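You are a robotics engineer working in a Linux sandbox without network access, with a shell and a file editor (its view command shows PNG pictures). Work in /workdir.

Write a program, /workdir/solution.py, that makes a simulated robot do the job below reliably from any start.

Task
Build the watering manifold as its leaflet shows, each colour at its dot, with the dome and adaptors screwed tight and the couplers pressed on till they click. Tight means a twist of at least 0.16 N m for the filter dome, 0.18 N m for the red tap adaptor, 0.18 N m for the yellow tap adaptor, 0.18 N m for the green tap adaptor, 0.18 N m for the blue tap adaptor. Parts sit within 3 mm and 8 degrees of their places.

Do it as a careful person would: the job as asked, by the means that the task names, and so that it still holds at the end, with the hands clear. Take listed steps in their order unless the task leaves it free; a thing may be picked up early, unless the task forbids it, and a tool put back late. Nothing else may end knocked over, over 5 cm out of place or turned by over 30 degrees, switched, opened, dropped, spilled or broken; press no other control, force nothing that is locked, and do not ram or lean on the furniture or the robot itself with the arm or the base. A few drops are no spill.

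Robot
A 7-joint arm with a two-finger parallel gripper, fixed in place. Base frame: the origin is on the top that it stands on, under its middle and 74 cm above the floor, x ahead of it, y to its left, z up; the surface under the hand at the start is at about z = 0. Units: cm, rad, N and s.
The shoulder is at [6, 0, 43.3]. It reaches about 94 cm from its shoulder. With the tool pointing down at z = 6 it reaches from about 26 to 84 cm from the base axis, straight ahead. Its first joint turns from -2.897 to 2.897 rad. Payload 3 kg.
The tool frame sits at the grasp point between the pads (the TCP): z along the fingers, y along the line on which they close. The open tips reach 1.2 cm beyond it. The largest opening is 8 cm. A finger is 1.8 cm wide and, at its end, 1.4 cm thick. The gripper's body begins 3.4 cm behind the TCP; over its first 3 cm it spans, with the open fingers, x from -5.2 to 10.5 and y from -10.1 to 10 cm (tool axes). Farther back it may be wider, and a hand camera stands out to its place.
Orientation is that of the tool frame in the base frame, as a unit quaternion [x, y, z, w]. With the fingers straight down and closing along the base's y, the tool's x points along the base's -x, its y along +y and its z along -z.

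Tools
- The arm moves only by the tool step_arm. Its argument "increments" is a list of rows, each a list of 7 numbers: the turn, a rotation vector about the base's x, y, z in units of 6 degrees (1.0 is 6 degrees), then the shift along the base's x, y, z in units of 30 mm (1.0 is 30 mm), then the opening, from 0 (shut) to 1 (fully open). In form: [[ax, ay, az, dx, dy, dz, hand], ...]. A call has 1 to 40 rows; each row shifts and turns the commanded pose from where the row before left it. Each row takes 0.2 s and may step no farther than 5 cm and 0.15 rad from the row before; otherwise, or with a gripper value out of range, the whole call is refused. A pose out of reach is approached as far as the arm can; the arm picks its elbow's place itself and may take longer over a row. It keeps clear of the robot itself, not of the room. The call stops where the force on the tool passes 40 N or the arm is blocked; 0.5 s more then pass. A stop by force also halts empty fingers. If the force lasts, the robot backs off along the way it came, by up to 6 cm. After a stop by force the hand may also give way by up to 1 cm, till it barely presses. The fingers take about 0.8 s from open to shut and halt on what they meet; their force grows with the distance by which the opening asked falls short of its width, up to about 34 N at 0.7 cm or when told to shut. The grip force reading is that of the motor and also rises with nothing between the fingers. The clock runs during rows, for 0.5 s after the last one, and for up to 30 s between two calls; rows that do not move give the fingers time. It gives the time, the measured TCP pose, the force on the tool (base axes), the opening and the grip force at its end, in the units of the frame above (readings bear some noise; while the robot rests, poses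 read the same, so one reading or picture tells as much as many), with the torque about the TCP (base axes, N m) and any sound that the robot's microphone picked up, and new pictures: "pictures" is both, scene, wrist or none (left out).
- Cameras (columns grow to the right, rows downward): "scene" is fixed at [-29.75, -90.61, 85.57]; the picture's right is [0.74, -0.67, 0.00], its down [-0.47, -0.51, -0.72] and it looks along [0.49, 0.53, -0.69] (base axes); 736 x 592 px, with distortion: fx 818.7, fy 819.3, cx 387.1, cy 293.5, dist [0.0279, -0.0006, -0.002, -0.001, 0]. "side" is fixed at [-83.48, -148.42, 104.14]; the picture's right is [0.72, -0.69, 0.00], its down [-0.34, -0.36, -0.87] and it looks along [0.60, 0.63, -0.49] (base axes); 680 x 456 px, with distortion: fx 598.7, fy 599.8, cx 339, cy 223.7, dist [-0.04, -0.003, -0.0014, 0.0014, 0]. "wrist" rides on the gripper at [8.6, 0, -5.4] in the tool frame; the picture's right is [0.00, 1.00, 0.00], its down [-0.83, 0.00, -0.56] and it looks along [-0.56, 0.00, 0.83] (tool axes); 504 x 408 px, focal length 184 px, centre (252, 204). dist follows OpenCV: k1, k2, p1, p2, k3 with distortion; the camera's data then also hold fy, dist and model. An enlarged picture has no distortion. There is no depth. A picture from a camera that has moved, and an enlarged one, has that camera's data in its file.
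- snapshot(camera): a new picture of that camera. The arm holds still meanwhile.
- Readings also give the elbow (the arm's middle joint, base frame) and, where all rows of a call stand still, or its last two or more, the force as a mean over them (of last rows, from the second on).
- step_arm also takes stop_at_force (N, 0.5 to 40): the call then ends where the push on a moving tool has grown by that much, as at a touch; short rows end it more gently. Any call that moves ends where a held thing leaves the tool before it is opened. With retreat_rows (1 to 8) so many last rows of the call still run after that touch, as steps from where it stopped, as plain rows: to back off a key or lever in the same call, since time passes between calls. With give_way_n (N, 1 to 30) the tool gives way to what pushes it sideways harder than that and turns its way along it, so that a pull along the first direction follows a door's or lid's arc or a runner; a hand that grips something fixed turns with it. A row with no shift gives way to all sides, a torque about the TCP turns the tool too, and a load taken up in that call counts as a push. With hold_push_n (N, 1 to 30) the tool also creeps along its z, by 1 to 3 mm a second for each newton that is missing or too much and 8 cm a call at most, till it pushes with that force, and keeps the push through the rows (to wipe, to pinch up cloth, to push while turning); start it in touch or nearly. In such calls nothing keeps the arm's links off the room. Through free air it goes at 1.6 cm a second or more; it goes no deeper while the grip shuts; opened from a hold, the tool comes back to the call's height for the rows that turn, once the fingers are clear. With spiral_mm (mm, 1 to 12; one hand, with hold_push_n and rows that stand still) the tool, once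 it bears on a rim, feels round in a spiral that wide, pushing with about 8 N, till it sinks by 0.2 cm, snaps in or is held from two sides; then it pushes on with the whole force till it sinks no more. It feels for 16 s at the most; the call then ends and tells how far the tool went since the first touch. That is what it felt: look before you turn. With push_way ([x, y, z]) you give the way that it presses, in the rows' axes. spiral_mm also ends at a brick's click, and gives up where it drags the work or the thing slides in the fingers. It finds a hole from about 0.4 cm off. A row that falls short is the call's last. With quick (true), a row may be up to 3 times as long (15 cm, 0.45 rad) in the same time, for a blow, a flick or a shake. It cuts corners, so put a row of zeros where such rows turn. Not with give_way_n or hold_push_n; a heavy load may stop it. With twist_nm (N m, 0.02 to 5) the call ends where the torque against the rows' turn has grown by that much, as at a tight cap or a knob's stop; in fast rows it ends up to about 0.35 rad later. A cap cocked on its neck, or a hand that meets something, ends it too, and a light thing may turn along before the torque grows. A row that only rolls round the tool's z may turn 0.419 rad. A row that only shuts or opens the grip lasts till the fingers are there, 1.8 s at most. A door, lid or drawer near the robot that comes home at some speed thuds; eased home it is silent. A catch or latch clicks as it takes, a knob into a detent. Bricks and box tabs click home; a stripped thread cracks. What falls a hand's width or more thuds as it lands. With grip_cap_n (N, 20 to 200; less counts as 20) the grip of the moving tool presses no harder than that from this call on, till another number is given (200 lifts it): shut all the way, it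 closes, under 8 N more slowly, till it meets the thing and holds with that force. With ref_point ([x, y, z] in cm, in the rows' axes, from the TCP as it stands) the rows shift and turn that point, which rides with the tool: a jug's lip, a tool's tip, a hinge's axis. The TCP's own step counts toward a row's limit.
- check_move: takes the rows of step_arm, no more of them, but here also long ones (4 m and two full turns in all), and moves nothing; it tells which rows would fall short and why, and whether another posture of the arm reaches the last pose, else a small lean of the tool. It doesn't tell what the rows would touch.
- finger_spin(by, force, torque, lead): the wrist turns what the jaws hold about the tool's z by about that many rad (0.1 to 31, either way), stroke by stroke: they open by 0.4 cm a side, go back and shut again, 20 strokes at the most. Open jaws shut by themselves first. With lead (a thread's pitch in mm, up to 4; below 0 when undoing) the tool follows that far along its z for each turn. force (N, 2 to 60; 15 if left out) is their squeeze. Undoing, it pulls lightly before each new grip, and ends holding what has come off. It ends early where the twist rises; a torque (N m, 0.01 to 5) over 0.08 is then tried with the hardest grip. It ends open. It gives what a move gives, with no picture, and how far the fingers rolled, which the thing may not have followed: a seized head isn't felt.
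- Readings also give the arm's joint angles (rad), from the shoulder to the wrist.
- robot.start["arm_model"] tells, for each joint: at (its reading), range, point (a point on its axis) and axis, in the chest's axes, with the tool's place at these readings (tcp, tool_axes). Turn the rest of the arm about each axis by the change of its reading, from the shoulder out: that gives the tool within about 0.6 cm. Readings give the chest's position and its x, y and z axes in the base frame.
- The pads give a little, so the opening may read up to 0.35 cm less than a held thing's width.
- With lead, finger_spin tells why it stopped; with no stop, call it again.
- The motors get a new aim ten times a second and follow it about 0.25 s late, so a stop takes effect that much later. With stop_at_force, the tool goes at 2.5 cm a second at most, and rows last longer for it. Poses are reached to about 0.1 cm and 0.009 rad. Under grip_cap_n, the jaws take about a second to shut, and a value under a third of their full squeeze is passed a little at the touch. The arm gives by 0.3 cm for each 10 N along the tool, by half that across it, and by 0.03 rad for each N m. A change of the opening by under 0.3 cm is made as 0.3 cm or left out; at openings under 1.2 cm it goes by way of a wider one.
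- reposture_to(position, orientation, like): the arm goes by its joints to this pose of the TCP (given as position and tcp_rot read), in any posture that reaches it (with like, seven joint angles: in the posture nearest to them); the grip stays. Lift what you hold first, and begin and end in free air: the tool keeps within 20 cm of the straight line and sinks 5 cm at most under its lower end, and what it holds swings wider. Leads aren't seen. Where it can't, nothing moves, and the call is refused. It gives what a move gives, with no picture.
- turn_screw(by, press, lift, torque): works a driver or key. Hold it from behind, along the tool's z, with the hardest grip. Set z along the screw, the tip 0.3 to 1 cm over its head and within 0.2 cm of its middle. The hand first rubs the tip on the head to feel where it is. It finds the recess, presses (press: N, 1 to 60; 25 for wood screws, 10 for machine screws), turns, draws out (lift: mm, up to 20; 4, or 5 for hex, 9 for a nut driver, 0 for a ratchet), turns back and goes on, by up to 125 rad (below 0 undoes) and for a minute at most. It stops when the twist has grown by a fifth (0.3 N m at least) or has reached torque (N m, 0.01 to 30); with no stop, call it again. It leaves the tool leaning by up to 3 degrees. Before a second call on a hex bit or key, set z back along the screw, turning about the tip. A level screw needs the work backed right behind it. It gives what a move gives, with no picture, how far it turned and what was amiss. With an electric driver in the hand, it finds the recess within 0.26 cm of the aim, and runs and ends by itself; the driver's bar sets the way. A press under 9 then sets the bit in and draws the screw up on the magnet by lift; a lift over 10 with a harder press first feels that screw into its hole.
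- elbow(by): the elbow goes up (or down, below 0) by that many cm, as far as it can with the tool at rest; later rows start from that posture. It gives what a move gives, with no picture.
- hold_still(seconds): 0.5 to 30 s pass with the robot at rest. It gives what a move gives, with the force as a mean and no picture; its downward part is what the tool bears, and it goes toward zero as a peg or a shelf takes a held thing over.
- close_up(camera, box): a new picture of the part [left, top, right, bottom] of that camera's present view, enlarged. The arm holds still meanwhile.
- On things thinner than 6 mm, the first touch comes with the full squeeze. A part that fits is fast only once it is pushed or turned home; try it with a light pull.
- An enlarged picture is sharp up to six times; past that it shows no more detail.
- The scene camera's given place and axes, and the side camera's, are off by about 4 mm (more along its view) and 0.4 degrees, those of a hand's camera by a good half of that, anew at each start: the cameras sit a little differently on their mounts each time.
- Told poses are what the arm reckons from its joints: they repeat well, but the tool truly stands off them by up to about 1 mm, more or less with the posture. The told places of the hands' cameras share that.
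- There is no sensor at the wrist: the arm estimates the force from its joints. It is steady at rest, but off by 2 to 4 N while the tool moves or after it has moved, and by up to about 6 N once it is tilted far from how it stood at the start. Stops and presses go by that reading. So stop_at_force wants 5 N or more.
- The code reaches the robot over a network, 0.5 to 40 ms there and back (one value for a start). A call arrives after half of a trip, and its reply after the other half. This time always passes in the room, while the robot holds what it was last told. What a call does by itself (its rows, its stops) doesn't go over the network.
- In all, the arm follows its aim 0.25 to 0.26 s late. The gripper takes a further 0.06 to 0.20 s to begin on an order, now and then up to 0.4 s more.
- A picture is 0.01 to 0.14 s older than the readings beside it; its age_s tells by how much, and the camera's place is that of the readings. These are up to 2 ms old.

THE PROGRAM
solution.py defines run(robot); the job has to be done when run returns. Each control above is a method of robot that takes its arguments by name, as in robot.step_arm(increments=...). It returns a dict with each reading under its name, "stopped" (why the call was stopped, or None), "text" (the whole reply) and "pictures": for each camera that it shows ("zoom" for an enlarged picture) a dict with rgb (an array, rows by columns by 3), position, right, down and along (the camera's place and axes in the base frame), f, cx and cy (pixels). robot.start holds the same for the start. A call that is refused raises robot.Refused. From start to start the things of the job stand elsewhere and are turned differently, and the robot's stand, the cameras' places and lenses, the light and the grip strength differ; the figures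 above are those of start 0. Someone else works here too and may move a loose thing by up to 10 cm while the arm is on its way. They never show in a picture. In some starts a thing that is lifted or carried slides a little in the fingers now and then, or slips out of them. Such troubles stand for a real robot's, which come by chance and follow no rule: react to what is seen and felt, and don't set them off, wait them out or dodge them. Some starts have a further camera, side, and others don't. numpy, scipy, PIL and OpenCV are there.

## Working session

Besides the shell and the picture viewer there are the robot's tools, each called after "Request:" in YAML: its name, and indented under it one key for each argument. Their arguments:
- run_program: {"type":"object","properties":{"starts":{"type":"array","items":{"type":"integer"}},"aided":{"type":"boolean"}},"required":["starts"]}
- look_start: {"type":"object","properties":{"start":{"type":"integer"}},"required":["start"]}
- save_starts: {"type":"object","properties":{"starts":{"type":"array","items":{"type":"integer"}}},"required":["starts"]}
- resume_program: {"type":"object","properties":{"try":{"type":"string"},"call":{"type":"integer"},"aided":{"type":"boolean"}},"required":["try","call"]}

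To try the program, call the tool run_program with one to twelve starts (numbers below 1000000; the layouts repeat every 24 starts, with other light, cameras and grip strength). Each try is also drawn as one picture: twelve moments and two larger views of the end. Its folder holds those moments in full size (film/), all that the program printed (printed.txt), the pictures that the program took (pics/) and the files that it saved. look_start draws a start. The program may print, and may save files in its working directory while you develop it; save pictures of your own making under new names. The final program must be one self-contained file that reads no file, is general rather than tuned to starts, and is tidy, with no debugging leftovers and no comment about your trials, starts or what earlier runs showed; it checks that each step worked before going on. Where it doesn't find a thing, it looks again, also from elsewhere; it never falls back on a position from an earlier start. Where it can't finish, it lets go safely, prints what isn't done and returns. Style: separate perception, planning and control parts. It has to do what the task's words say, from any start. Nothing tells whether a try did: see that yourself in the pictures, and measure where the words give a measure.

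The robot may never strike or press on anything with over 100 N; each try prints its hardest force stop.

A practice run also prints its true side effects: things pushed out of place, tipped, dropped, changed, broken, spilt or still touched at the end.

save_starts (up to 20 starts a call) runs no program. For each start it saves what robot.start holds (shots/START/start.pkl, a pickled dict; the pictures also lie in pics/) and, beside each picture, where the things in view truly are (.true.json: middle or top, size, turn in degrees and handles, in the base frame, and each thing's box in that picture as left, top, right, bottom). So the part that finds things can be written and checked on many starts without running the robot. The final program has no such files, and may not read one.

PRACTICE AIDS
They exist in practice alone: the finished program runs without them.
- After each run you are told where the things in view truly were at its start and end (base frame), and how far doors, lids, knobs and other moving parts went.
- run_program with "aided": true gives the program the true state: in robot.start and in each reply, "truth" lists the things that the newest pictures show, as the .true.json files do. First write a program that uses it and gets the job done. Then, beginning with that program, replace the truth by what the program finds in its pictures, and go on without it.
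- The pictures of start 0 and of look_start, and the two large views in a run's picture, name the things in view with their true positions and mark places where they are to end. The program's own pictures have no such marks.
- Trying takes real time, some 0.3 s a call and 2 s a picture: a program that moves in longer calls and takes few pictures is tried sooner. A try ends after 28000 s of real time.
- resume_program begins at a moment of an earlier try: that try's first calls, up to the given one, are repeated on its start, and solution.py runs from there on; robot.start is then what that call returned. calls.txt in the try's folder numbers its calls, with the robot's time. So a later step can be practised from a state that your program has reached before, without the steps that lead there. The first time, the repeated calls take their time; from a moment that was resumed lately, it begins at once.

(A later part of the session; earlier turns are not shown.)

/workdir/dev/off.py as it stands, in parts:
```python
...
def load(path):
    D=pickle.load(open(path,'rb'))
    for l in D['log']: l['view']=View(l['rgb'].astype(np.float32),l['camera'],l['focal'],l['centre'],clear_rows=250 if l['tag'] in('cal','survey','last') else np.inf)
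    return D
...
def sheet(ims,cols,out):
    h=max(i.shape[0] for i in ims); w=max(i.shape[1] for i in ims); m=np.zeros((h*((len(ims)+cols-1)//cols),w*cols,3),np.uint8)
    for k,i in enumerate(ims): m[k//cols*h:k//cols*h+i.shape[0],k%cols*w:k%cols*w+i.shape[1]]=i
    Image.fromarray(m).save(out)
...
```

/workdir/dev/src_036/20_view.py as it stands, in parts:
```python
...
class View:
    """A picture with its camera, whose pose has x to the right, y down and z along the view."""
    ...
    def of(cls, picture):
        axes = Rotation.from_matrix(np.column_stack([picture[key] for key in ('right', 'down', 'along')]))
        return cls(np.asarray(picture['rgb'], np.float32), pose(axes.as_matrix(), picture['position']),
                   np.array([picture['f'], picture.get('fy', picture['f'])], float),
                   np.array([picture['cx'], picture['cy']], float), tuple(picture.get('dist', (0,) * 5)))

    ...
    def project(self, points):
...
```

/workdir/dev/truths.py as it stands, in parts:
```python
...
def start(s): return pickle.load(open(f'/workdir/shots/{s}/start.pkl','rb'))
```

```bash
cd /workdir; md5sum solution.py; wc -l solution.py; ls; ls dev | head -100
```

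```text
8239e00b3e8546f9252d101e4789651c  solution.py
2402 solution.py
dev
pics
runs
shots
solution.py
start0
base.py
bench_data.pkl
c1.py
cal0.pkl
cal0.py
corner.py
dbg.py
dims.py
drop.py
e1.py
e10.py
e2.py
e3.py
e4.py
e5.py
e6.py
e7.py
e8.py
e9.py
ev.py
evh.py
ids.pkl
last.sh
lib.py
lib.sh
lib0.py
logs.py
m1.png
m2.png
m3.png
mk.sh
montage.py
o1.txt
o2.txt
off.py
old29.py
p1.py
p10.py
p11.py
p2.py
p3.py
p4.py
p5.py
p6.py
p7.py
p8.py
p9.py
p9b.py
pic.py
probe.py
probe2.py
solution_032.py
src
src_026
src_027
src_028
src_032
src_036
stop2.py
stop_ref.py
stuck_025_start2.pkl
stuck_026_start24.pkl
sub.py
sum.sh
t10.py
t11.py
t12.py
t13.py
t14.py
t15.py
t16.py
t17.py
t18.py
t19.py
t2.py
t20.py
t21.py
t22.py
t23.py
t24.py
t25.py
t26.py
t27.py
t28.py
t29.py
t3.py
t30.py
t31.py
t32.py
t33.py
t34.py
t35.py
t40.py
t41.py
t42.py
t43.py
t44.py
t45.py
t46.py
t47.py
```

View /workdir/dev/m1.png

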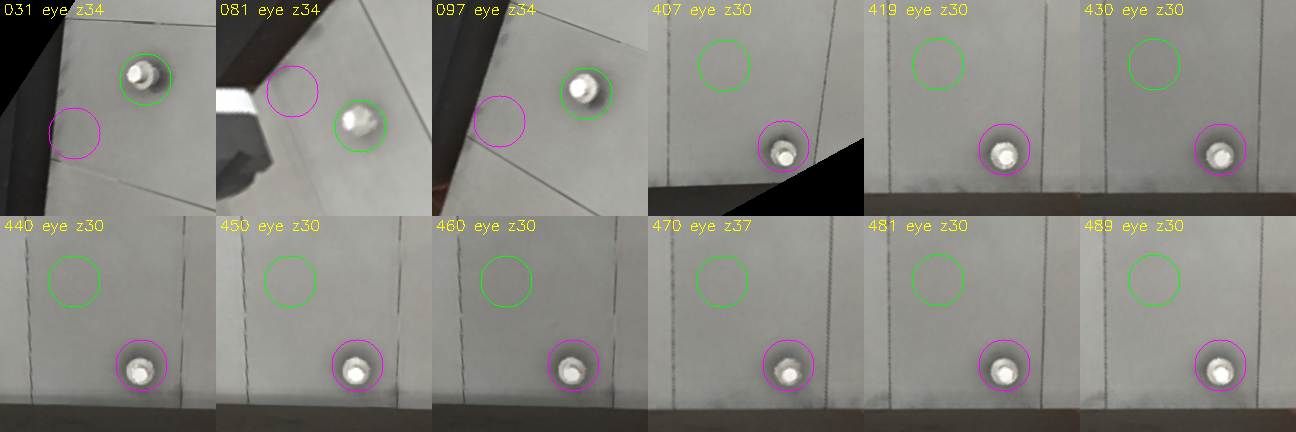

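```bash
cd /workdir; cat dev/t78.py; ls runs | tail -5; ls runs/037* | head -30; d=$(ls -d runs/037*/*161* 2>/dev/null); echo $d; ls $d; sed -n 1,5p $d/calls.txt; cat $d/printed.txt
```

```text
from off import *
import json,os
R='/workdir/runs/037_start161/pics/'
old,new=np.array([33.7,-79.1,1.3]),np.array([39.2,-86.2,1.3])
print('from the shoulder',np.linalg.norm(old-SHOULDER),np.linalg.norm(new-SHOULDER))
ims=[]
for f in sorted(glob.glob(R+'*_wrist.json')):
    j=json.load(open(f)); print(j) if not ims and f.endswith('000_wrist.json') else None
    j=j.get('camera',j) if isinstance(j.get('camera'),dict) else j
    try: v=View.of(dict(j,rgb=np.array(Image.open(f[:-5]+'.png').convert('RGB'))))
    except Exception as e: print('ERR',e,list(j)); break
    v.clear_rows=250
    if v.shows(np.array([old,new]),4).all() and np.linalg.norm(v.eye-new)<62:
        p=v.patch((old+new)/2,9,12); im=np.ascontiguousarray(np.nan_to_num(p.rgb).clip(0,255).astype(np.uint8))
        for q,c in ((old,(0,255,0)),(new,(255,0,255))): cv2.circle(im,tuple(p.project(q).astype(int)),26,c,1)
        cv2.putText(im,os.path.basename(f)[:3]+' eye z%.0f'%v.eye[2],(3,14),0,.5,(255,255,0)); ims.append(im)
print(len(ims)); ims and sheet(ims[:12],6,'m1.png')
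037_start163
037_start164
037_start165
037_start166
037_start167
runs/037_start156:
calls.txt
film
film.png
pics
printed.txt
solution.py

runs/037_start157:
calls.txt
film
film.png
pics
printed.txt
solution.py

runs/037_start158:
calls.txt
film
film.png
pics
printed.txt
solution.py

runs/037_start159:
calls.txt
film
film.png
pics
printed.txt

dev
pics
runs
shots
solution.py
start0sed: can't read /calls.txt: No such file or directory
cat: /printed.txt: No such file or directory
```

```bash
cd /workdir; d=runs/037_start161; cat $d/printed.txt; wc -l $d/calls.txt; sed -n 1,5p $d/calls.txt | cut -c1-300; sed -n 300,420p $d/calls.txt | cut -c1-170
```

```text
Stopped, because outlet 4 flow insert: the part cannot be grasped. Not done: outlet 4 flow insert, red tap adaptor, yellow tap adaptor, green tap adaptor, blue tap adaptor, red hose coupler, yellow hose coupler, green hose coupler, blue hose coupler.
446 runs/037_start161/calls.txt
1 1.1 s step_arm
2 4.7 s reposture_to
3 5.4 s step_arm
4 5.4 s snapshot
5 5.6 s close_up
300 500.8 s reposture_to
301 501.7 s reposture_to
302 502.6 s reposture_to
303 503.5 s reposture_to
304 504.3 s reposture_to
305 505.0 s step_arm
306 507.4 s step_arm
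307 508.3 s step_arm
308 509.6 s step_arm
309 510.4 s step_arm
310 511.4 s reposture_to
311 512.8 s reposture_to
312 513.5 s step_arm
313 513.5 s close_up
314 513.5 s snapshot
315 515.4 s step_arm
316 518.3 s step_arm
317 519.9 s step_arm
318 521.6 s step_arm
319 522.6 s reposture_to
320 523.4 s reposture_to
321 524.3 s reposture_to
322 525.1 s reposture_to
323 525.9 s reposture_to
324 526.6 s step_arm
325 526.6 s snapshot
326 526.6 s close_up
327 527.6 s step_arm
328 529.0 s step_arm
329 530.4 s step_arm
330 531.4 s step_arm
331 532.3 s step_arm
332 533.0 s step_arm
333 533.7 s step_arm
334 534.4 s step_arm
335 535.1 s step_arm
336 535.8 s step_arm
337 536.5 s step_arm
338 537.2 s step_arm
339 538.4 s step_arm
340 539.3 s step_arm
341 540.0 s step_arm
342 540.7 s step_arm
343 541.4 s step_arm
344 542.1 s step_arm
345 542.9 s step_arm
346 543.6 s step_arm
347 544.3 s step_arm
348 545.0 s step_arm
349 545.7 s step_arm
350 546.4 s step_arm
351 547.1 s step_arm
352 548.0 s step_arm
353 549.6 s step_arm
354 549.6 s close_up
355 549.6 s snapshot
356 553.0 s step_arm
357 555.7 s reposture_to
358 556.4 s step_arm
359 556.5 s close_up
360 556.5 s snapshot
361 559.5 s reposture_to
362 560.2 s step_arm
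363 560.3 s snapshot
364 560.4 s close_up
365 565.5 s close_up
366 570.7 s close_up
367 575.8 s close_up
368 580.8 s close_up
369 585.9 s close_up
370 599.6 s step_arm
371 600.4 s step_arm
372 601.9 s reposture_to
373 602.6 s step_arm
374 602.6 s snapshot
375 602.7 s close_up
376 603.8 s close_up
377 609.2 s close_up
378 614.6 s close_up
379 619.9 s close_up
380 638.7 s step_arm
381 639.4 s step_arm
382 640.2 s reposture_to
383 640.9 s step_arm
384 640.9 s snapshot
385 641.0 s close_up
386 642.1 s close_up
387 647.3 s close_up
388 652.6 s close_up
389 671.2 s step_arm
390 671.9 s step_arm
391 673.7 s reposture_to
392 674.4 s step_arm
393 674.4 s snapshot
394 674.5 s close_up
395 675.7 s close_up
396 680.8 s close_up
397 686.1 s close_up
398 706.2 s step_arm
399 706.9 s step_arm
400 707.8 s reposture_to
401 708.5 s step_arm
402 708.5 s snapshot
403 708.6 s close_up
404 709.7 s close_up
405 715.5 s close_up
406 721.3 s close_up
407 742.8 s step_arm
408 743.5 s step_arm
409 744.3 s reposture_to
410 745.0 s step_arm
411 745.0 s snapshot
412 745.1 s close_up
413 746.5 s close_up
414 752.4 s close_up
415 757.9 s close_up
416 777.8 s step_arm
417 778.5 s step_arm
418 780.3 s reposture_to
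419 781.0 s step_arm
420 781.0 s snapshot
```

```bash
cd /workdir/dev; cat > t79.py <<'E'
from off import *
import json,os
R='/workdir/runs/037_start161/pics/'
old,new=np.array([33.7,-79.1,1.3]),np.array([39.2,-86.2,1.3])
ims=[]
for f in sorted(glob.glob(R+'*.json')):
    j=json.load(open(f)); n=os.path.basename(f)
    j=j.get('camera',j) if isinstance(j.get('camera'),dict) else j
    k=int(n[:3])
    if 'wrist' in n and 250<=k<=420:
        print(n,np.round(j['position'],1), 'dist to insert %.1f'%np.linalg.norm(np.array(j['position'])[:2]-old[:2]))
    if 'scene' in n or 'side' in n: print(n)
E
python3 t79.py; ls ../runs/037_start161/film
```

```text
000_scene.json
000_side.json
022_scene.json
023_side.json
276_wrist.json [ 34.6 -21.   24.2] dist to insert 58.1
281_wrist.json [ 17.9 -60.7  14.9] dist to insert 24.2
296_wrist.json [ 33.5 -37.9  23.2] dist to insert 41.2
326_wrist.json [ 33.4 -37.8  24.4] dist to insert 41.3
332_wrist.json [ 42.6 -66.7   9.5] dist to insert 15.3
356_wrist.json [ 26.8 -59.3  15. ] dist to insert 20.9
368_wrist.json [ 38.8 -48.4  23.1] dist to insert 31.1
399_wrist.json [ 38.6 -48.4  24.2] dist to insert 31.1
404_wrist.json [ 34.8 -83.   18. ] dist to insert 4.0
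407_wrist.json [ 29.7 -73.   30.5] dist to insert 7.3
419_wrist.json [ 35.1 -80.   30.4] dist to insert 1.7
00_0s.png
01_30s.png
02_53s.png
03_95s.png
04_144s.png
05_212s.png
06_270s.png
07_376s.png
08_515s.png
09_681s.png
10_778s.png
11_891s.png
```

```bash
cd /workdir/dev; cat > t80.py <<'E'
from off import *
import json,os
R='/workdir/runs/037_start161/pics/'
old,new=np.array([33.7,-79.1,1.3]),np.array([39.2,-86.2,1.3])
print(len(os.listdir(R)), sorted(os.listdir(R))[150:260])
ims=[]
for f in sorted(glob.glob(R+'*_wrist.json')):
    n=os.path.basename(f); k=int(n[:3])
    if not 90<=k<=410: continue
    j=json.load(open(f))
    j=j.get('camera',j) if isinstance(j.get('camera'),dict) else j
    rgb=np.array(Image.open(f[:-5]+'.png').convert('RGB'))
    v=View.of(dict(j,rgb=rgb))
    pp=[v.project(q) for q in (old,new)]
    print(n,np.round(j['position'],1),np.round(j['along'],2),np.round(pp[0]),np.round(pp[1]))
    ok=[0<p[0]<504 and 0<p[1]<408 and (q-v.eye)@np.array(j['along'])>0 for p,q in zip(pp,(old,new))]
    if any(ok):
        im=np.ascontiguousarray(rgb)
        for p,c in zip(pp,((0,255,0),(255,0,255))): cv2.circle(im,tuple(p.astype(int)),14,c,1)
        cv2.putText(im,n[:3],(3,14),0,.5,(255,255,0)); ims.append(im)
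print(len(ims)); sheet(ims[-9:],3,'m2.png')
E
python3 t80.py | cut -c1-1500
```

```text
268 ['331_zoom.json', '331_zoom.png', '332_wrist.json', '332_wrist.png', '355_zoom.json', '355_zoom.png', '356_wrist.json', '356_wrist.png', '368_wrist.json', '368_wrist.png', '369_zoom.json', '369_zoom.png', '398_zoom.json', '398_zoom.png', '399_wrist.json', '399_wrist.png', '403_zoom.json', '403_zoom.png', '404_wrist.json', '404_wrist.png', '407_wrist.json', '407_wrist.png', '408_zoom.json', '408_zoom.png', '409_zoom.json', '409_zoom.png', '410_zoom.json', '410_zoom.png', '411_zoom.json', '411_zoom.png', '413_zoom.json', '413_zoom.png', '414_zoom.json', '414_zoom.png', '419_wrist.json', '419_wrist.png', '420_zoom.json', '420_zoom.png', '421_zoom.json', '421_zoom.png', '422_zoom.json', '422_zoom.png', '424_zoom.json', '424_zoom.png', '425_zoom.json', '425_zoom.png', '430_wrist.json', '430_wrist.png', '431_zoom.json', '431_zoom.png', '432_zoom.json', '432_zoom.png', '434_zoom.json', '434_zoom.png', '435_zoom.json', '435_zoom.png', '440_wrist.json', '440_wrist.png', '441_zoom.json', '441_zoom.png', '442_zoom.json', '442_zoom.png', '443_zoom.json', '443_zoom.png', '445_zoom.json', '445_zoom.png', '450_wrist.json', '450_wrist.png', '451_zoom.json', '451_zoom.png', '452_zoom.json', '452_zoom.png', '453_zoom.json', '453_zoom.png', '454_zoom.json', '454_zoom.png', '460_wrist.json', '460_wrist.png', '461_zoom.json', '461_zoom.png', '462_zoom.json', '462_zoom.png', '463_zoom.json', '463_zoom.png', '464_zoom.json', '464_zoom.png', '470_wrist.json', '470_wrist.png', '471_zoom.json', '4
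097_wrist.json [ 28.2 -62.9  33.8] [ 0.56 -0.   -0.83] [153. 120.] [123. 153.]
104_wrist.json [  7.8 -34.1  17.2] [ 0.54 -0.14 -0.83] [ 50. 320.] [ 45. 337.]
121_wrist.json [ 32.5 -17.6  20.2] [ 0.54 -0.15 -0.83] [-179.  229.] [-154.  262.]
129_wrist.json [ 32.5 -17.5  21.3] [ 0.54 -0.15 -0.83] [-164.  224.] [-142.  257.]
137_wrist.json [57.   3.   8.8] [-0.9   0.29 -0.33] [nan nan] [nan nan]
162_wrist.json [34.3  2.3 17. ] [ 0.49  0.28 -0.83] [nan nan] [nan nan]
178_wrist.json [ 33.3 -15.4  24.5] [ 0.48 -0.28 -0.83] [-18. 270.] [ -2. 293.]
227_wrist.json [ 38.3 -11.4  25.4] [ 0.15 -0.54 -0.83] [177. 332.] [193. 343.]
234_wrist.json [ 23.4 -49.3  15. ] [ 0.56 -0.   -0.83] [-65. 214.] [-81. 254.]
247_wrist.json [ 34.8 -21.1  23.2] [ 0.4  -0.4  -0.83] [ 63. 299.] [ 79. 319.]
276_wrist.json [ 34.6 -21.   24.2] [ 0.4  -0.4  -0.82] [ 68. 294.] [ 83. 313.]
281_wrist.json [ 17.9 -60.7  14.9] [ 0.56  0.   -0.83] [ 83. 253.] [ 49. 283.]
296_wrist.json [ 33.5 -37.9  23.2] [ 0.48  0.28 -0.83] [nan nan] [nan nan]
326_wrist.json [ 33.4 -37.8  24.4] [ 0.49  0.28 -0.83] [nan nan] [nan nan]
332_wrist.json [ 42.6 -66.7   9.5] [ 0.83  0.3  -0.48] [nan nan] [nan nan]
356_wrist.json [ 26.8 -59.3  15. ] [ 0.15  0.54 -0.83] [nan nan] [nan nan]
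368_wrist.json [ 38.8 -48.4  23.1] [ 0.15  0.54 -0.83] [nan nan] [nan nan]
399_wrist.json [ 38.6 -48.4  24.2] [ 0.15  0.53 -0.83] [nan nan] [nan nan]
404_wrist.json [ 34.8 -83.   18. ] [ 0.01 -0.03 -1.  ] [249. 254.] [220. 160.]
407_wrist.json [ 29.7 -73.   30.5] [-0.12  0.21 -0.97] [249. 105.] [239.  30.]
8
```

View /workdir/dev/m2.png

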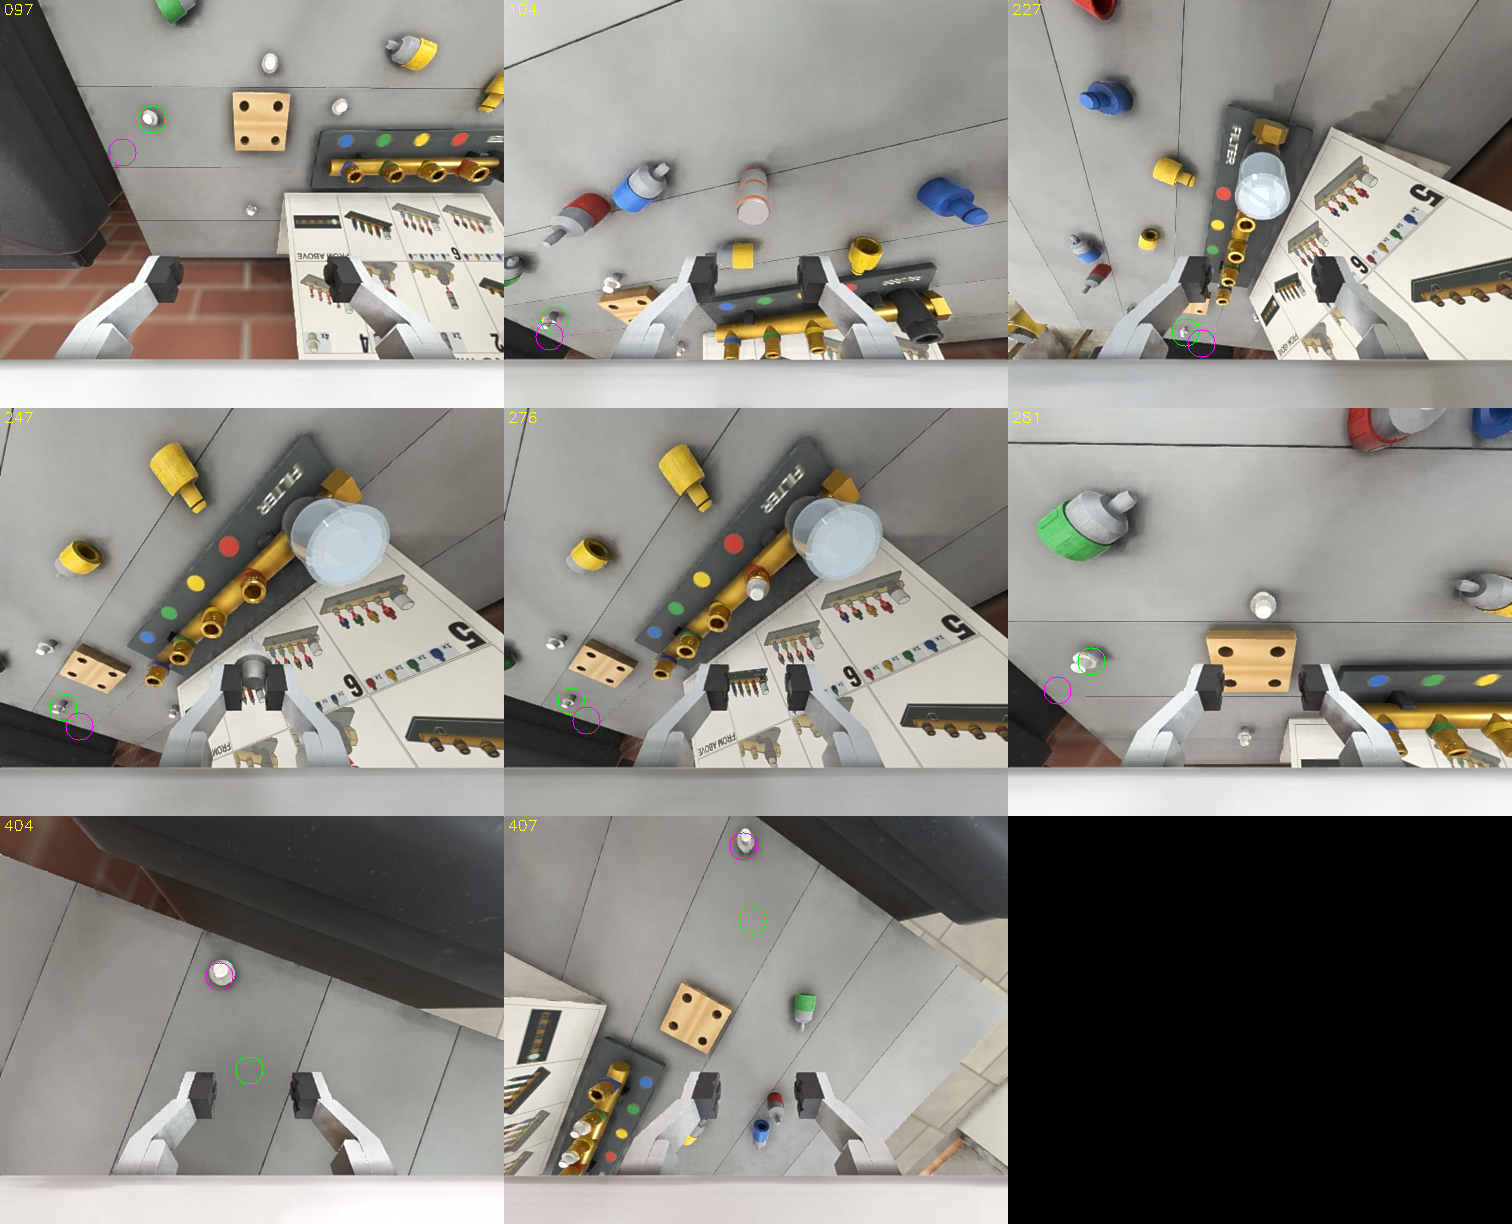

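```bash
cd /workdir; grep -n "SHOULDER\|^class \|def reach\|def solve\|def forward" solution.py | head -60; python3 - <<'E'
import pickle,glob,numpy as np
from scipy.spatial.transform import Rotation as R
from scipy.optimize import minimize
s=pickle.load(open(sorted(glob.glob('/workdir/shots/*/start.pkl'))[0],'rb'))
m=s['arm_model']; print(m)
E
```

```text
17:class Trouble(Exception):
22:class Lost(Trouble):
27:class NoWay(Trouble):
103:class Solid:
156:class Shape:
225:class Part:
291:class Seat:
319:class World:
418:class View:
493:class Tints:
693:class Sketch:
795:class Fitter:
992:class Spot:
999:class Overview:
1076:class Eyes:
1120:SHOULDER = np.array([6.0, 0.0, 43.3])
1143:         post(pose(), 7.3, 10.0, 32.0, x=SHOULDER[0]),
1144:         post(pose(), 11.5, 33.0, 50.0, x=SHOULDER[0])]
1149:def forward(joints):
1155:    elbow = SHOULDER + rotations[2] @ UPPER_ARM
1157:    return rotations, (SHOULDER, elbow, wrist), pose(rotations[6], wrist + rotations[5] @ WRIST_TO_TCP)
1168:    reach = tools[:, None, :3, 3] - link6 @ WRIST_TO_TCP - SHOULDER
1254:                   clearance((outer - SHOULDER) @ spin(Z, joints[:, 0]), [YOKE], radii)], axis=0)
1257:class Kinematics:
1275:    def solve(self, strokes, solids, near=None, pull=0.15, roll=0.0):
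1317:        outward = (tool[:3, 3] - SHOULDER) * (1, 1, 0)
1384:class Grasps:
1502:class Visit:
1515:class Move:
1523:class Planner:
1542:    def reachable(self, strokes, costs, solids, near, pull=0.15, roll=0.0):
1635:        reach = np.linalg.norm((spots - SHOULDER)[:, :2], axis=1)
1739:class Driver:
1809:class Hand(Driver):
1961:class Scout:
2141:class Builder:
2300:    def reach_for(self, seat, grip, hover):
{'at': [-0.50143, -0.11781, -0.00122, 2.60962, -0.00035, 0.64926, -0.50178], 'range': [[-2.86234, 2.86234], [-1.72788, 1.72788], [-2.86234, 2.86234], [0.10472, 3.03687], [-2.86234, 2.86234], [-0.57596, 3.12414], [-3.64774, 2.07694]], 'point': [[6.0, 0.0, 0.0], [6.0, 0.0, 0.0], [2.75, 1.78, 31.38], [9.92, -2.16, 32.35], [36.04, -16.51, 6.77], [36.04, -16.51, 6.77], [43.76, -20.75, -3.93]], 'axis': [[0.0, 0.0, 1.0], [0.4807, 0.8769, 0.0], [-0.103, 0.0565, 0.9931], [0.4817, 0.8763, 0.0001], [0.5302, -0.2913, -0.7963], [0.4815, 0.8764, 0.0], [0.0004, -0.0002, -1.0]], 'slides': [False, False, False, False, False, False, False], 'tcp': [43.76, -20.76, -13.93], 'tool_axes': [[-1.0, 0.0005, -0.0004], [0.0005, 1.0, -0.0002], [0.0004, -0.0002, -1.0]]}
```

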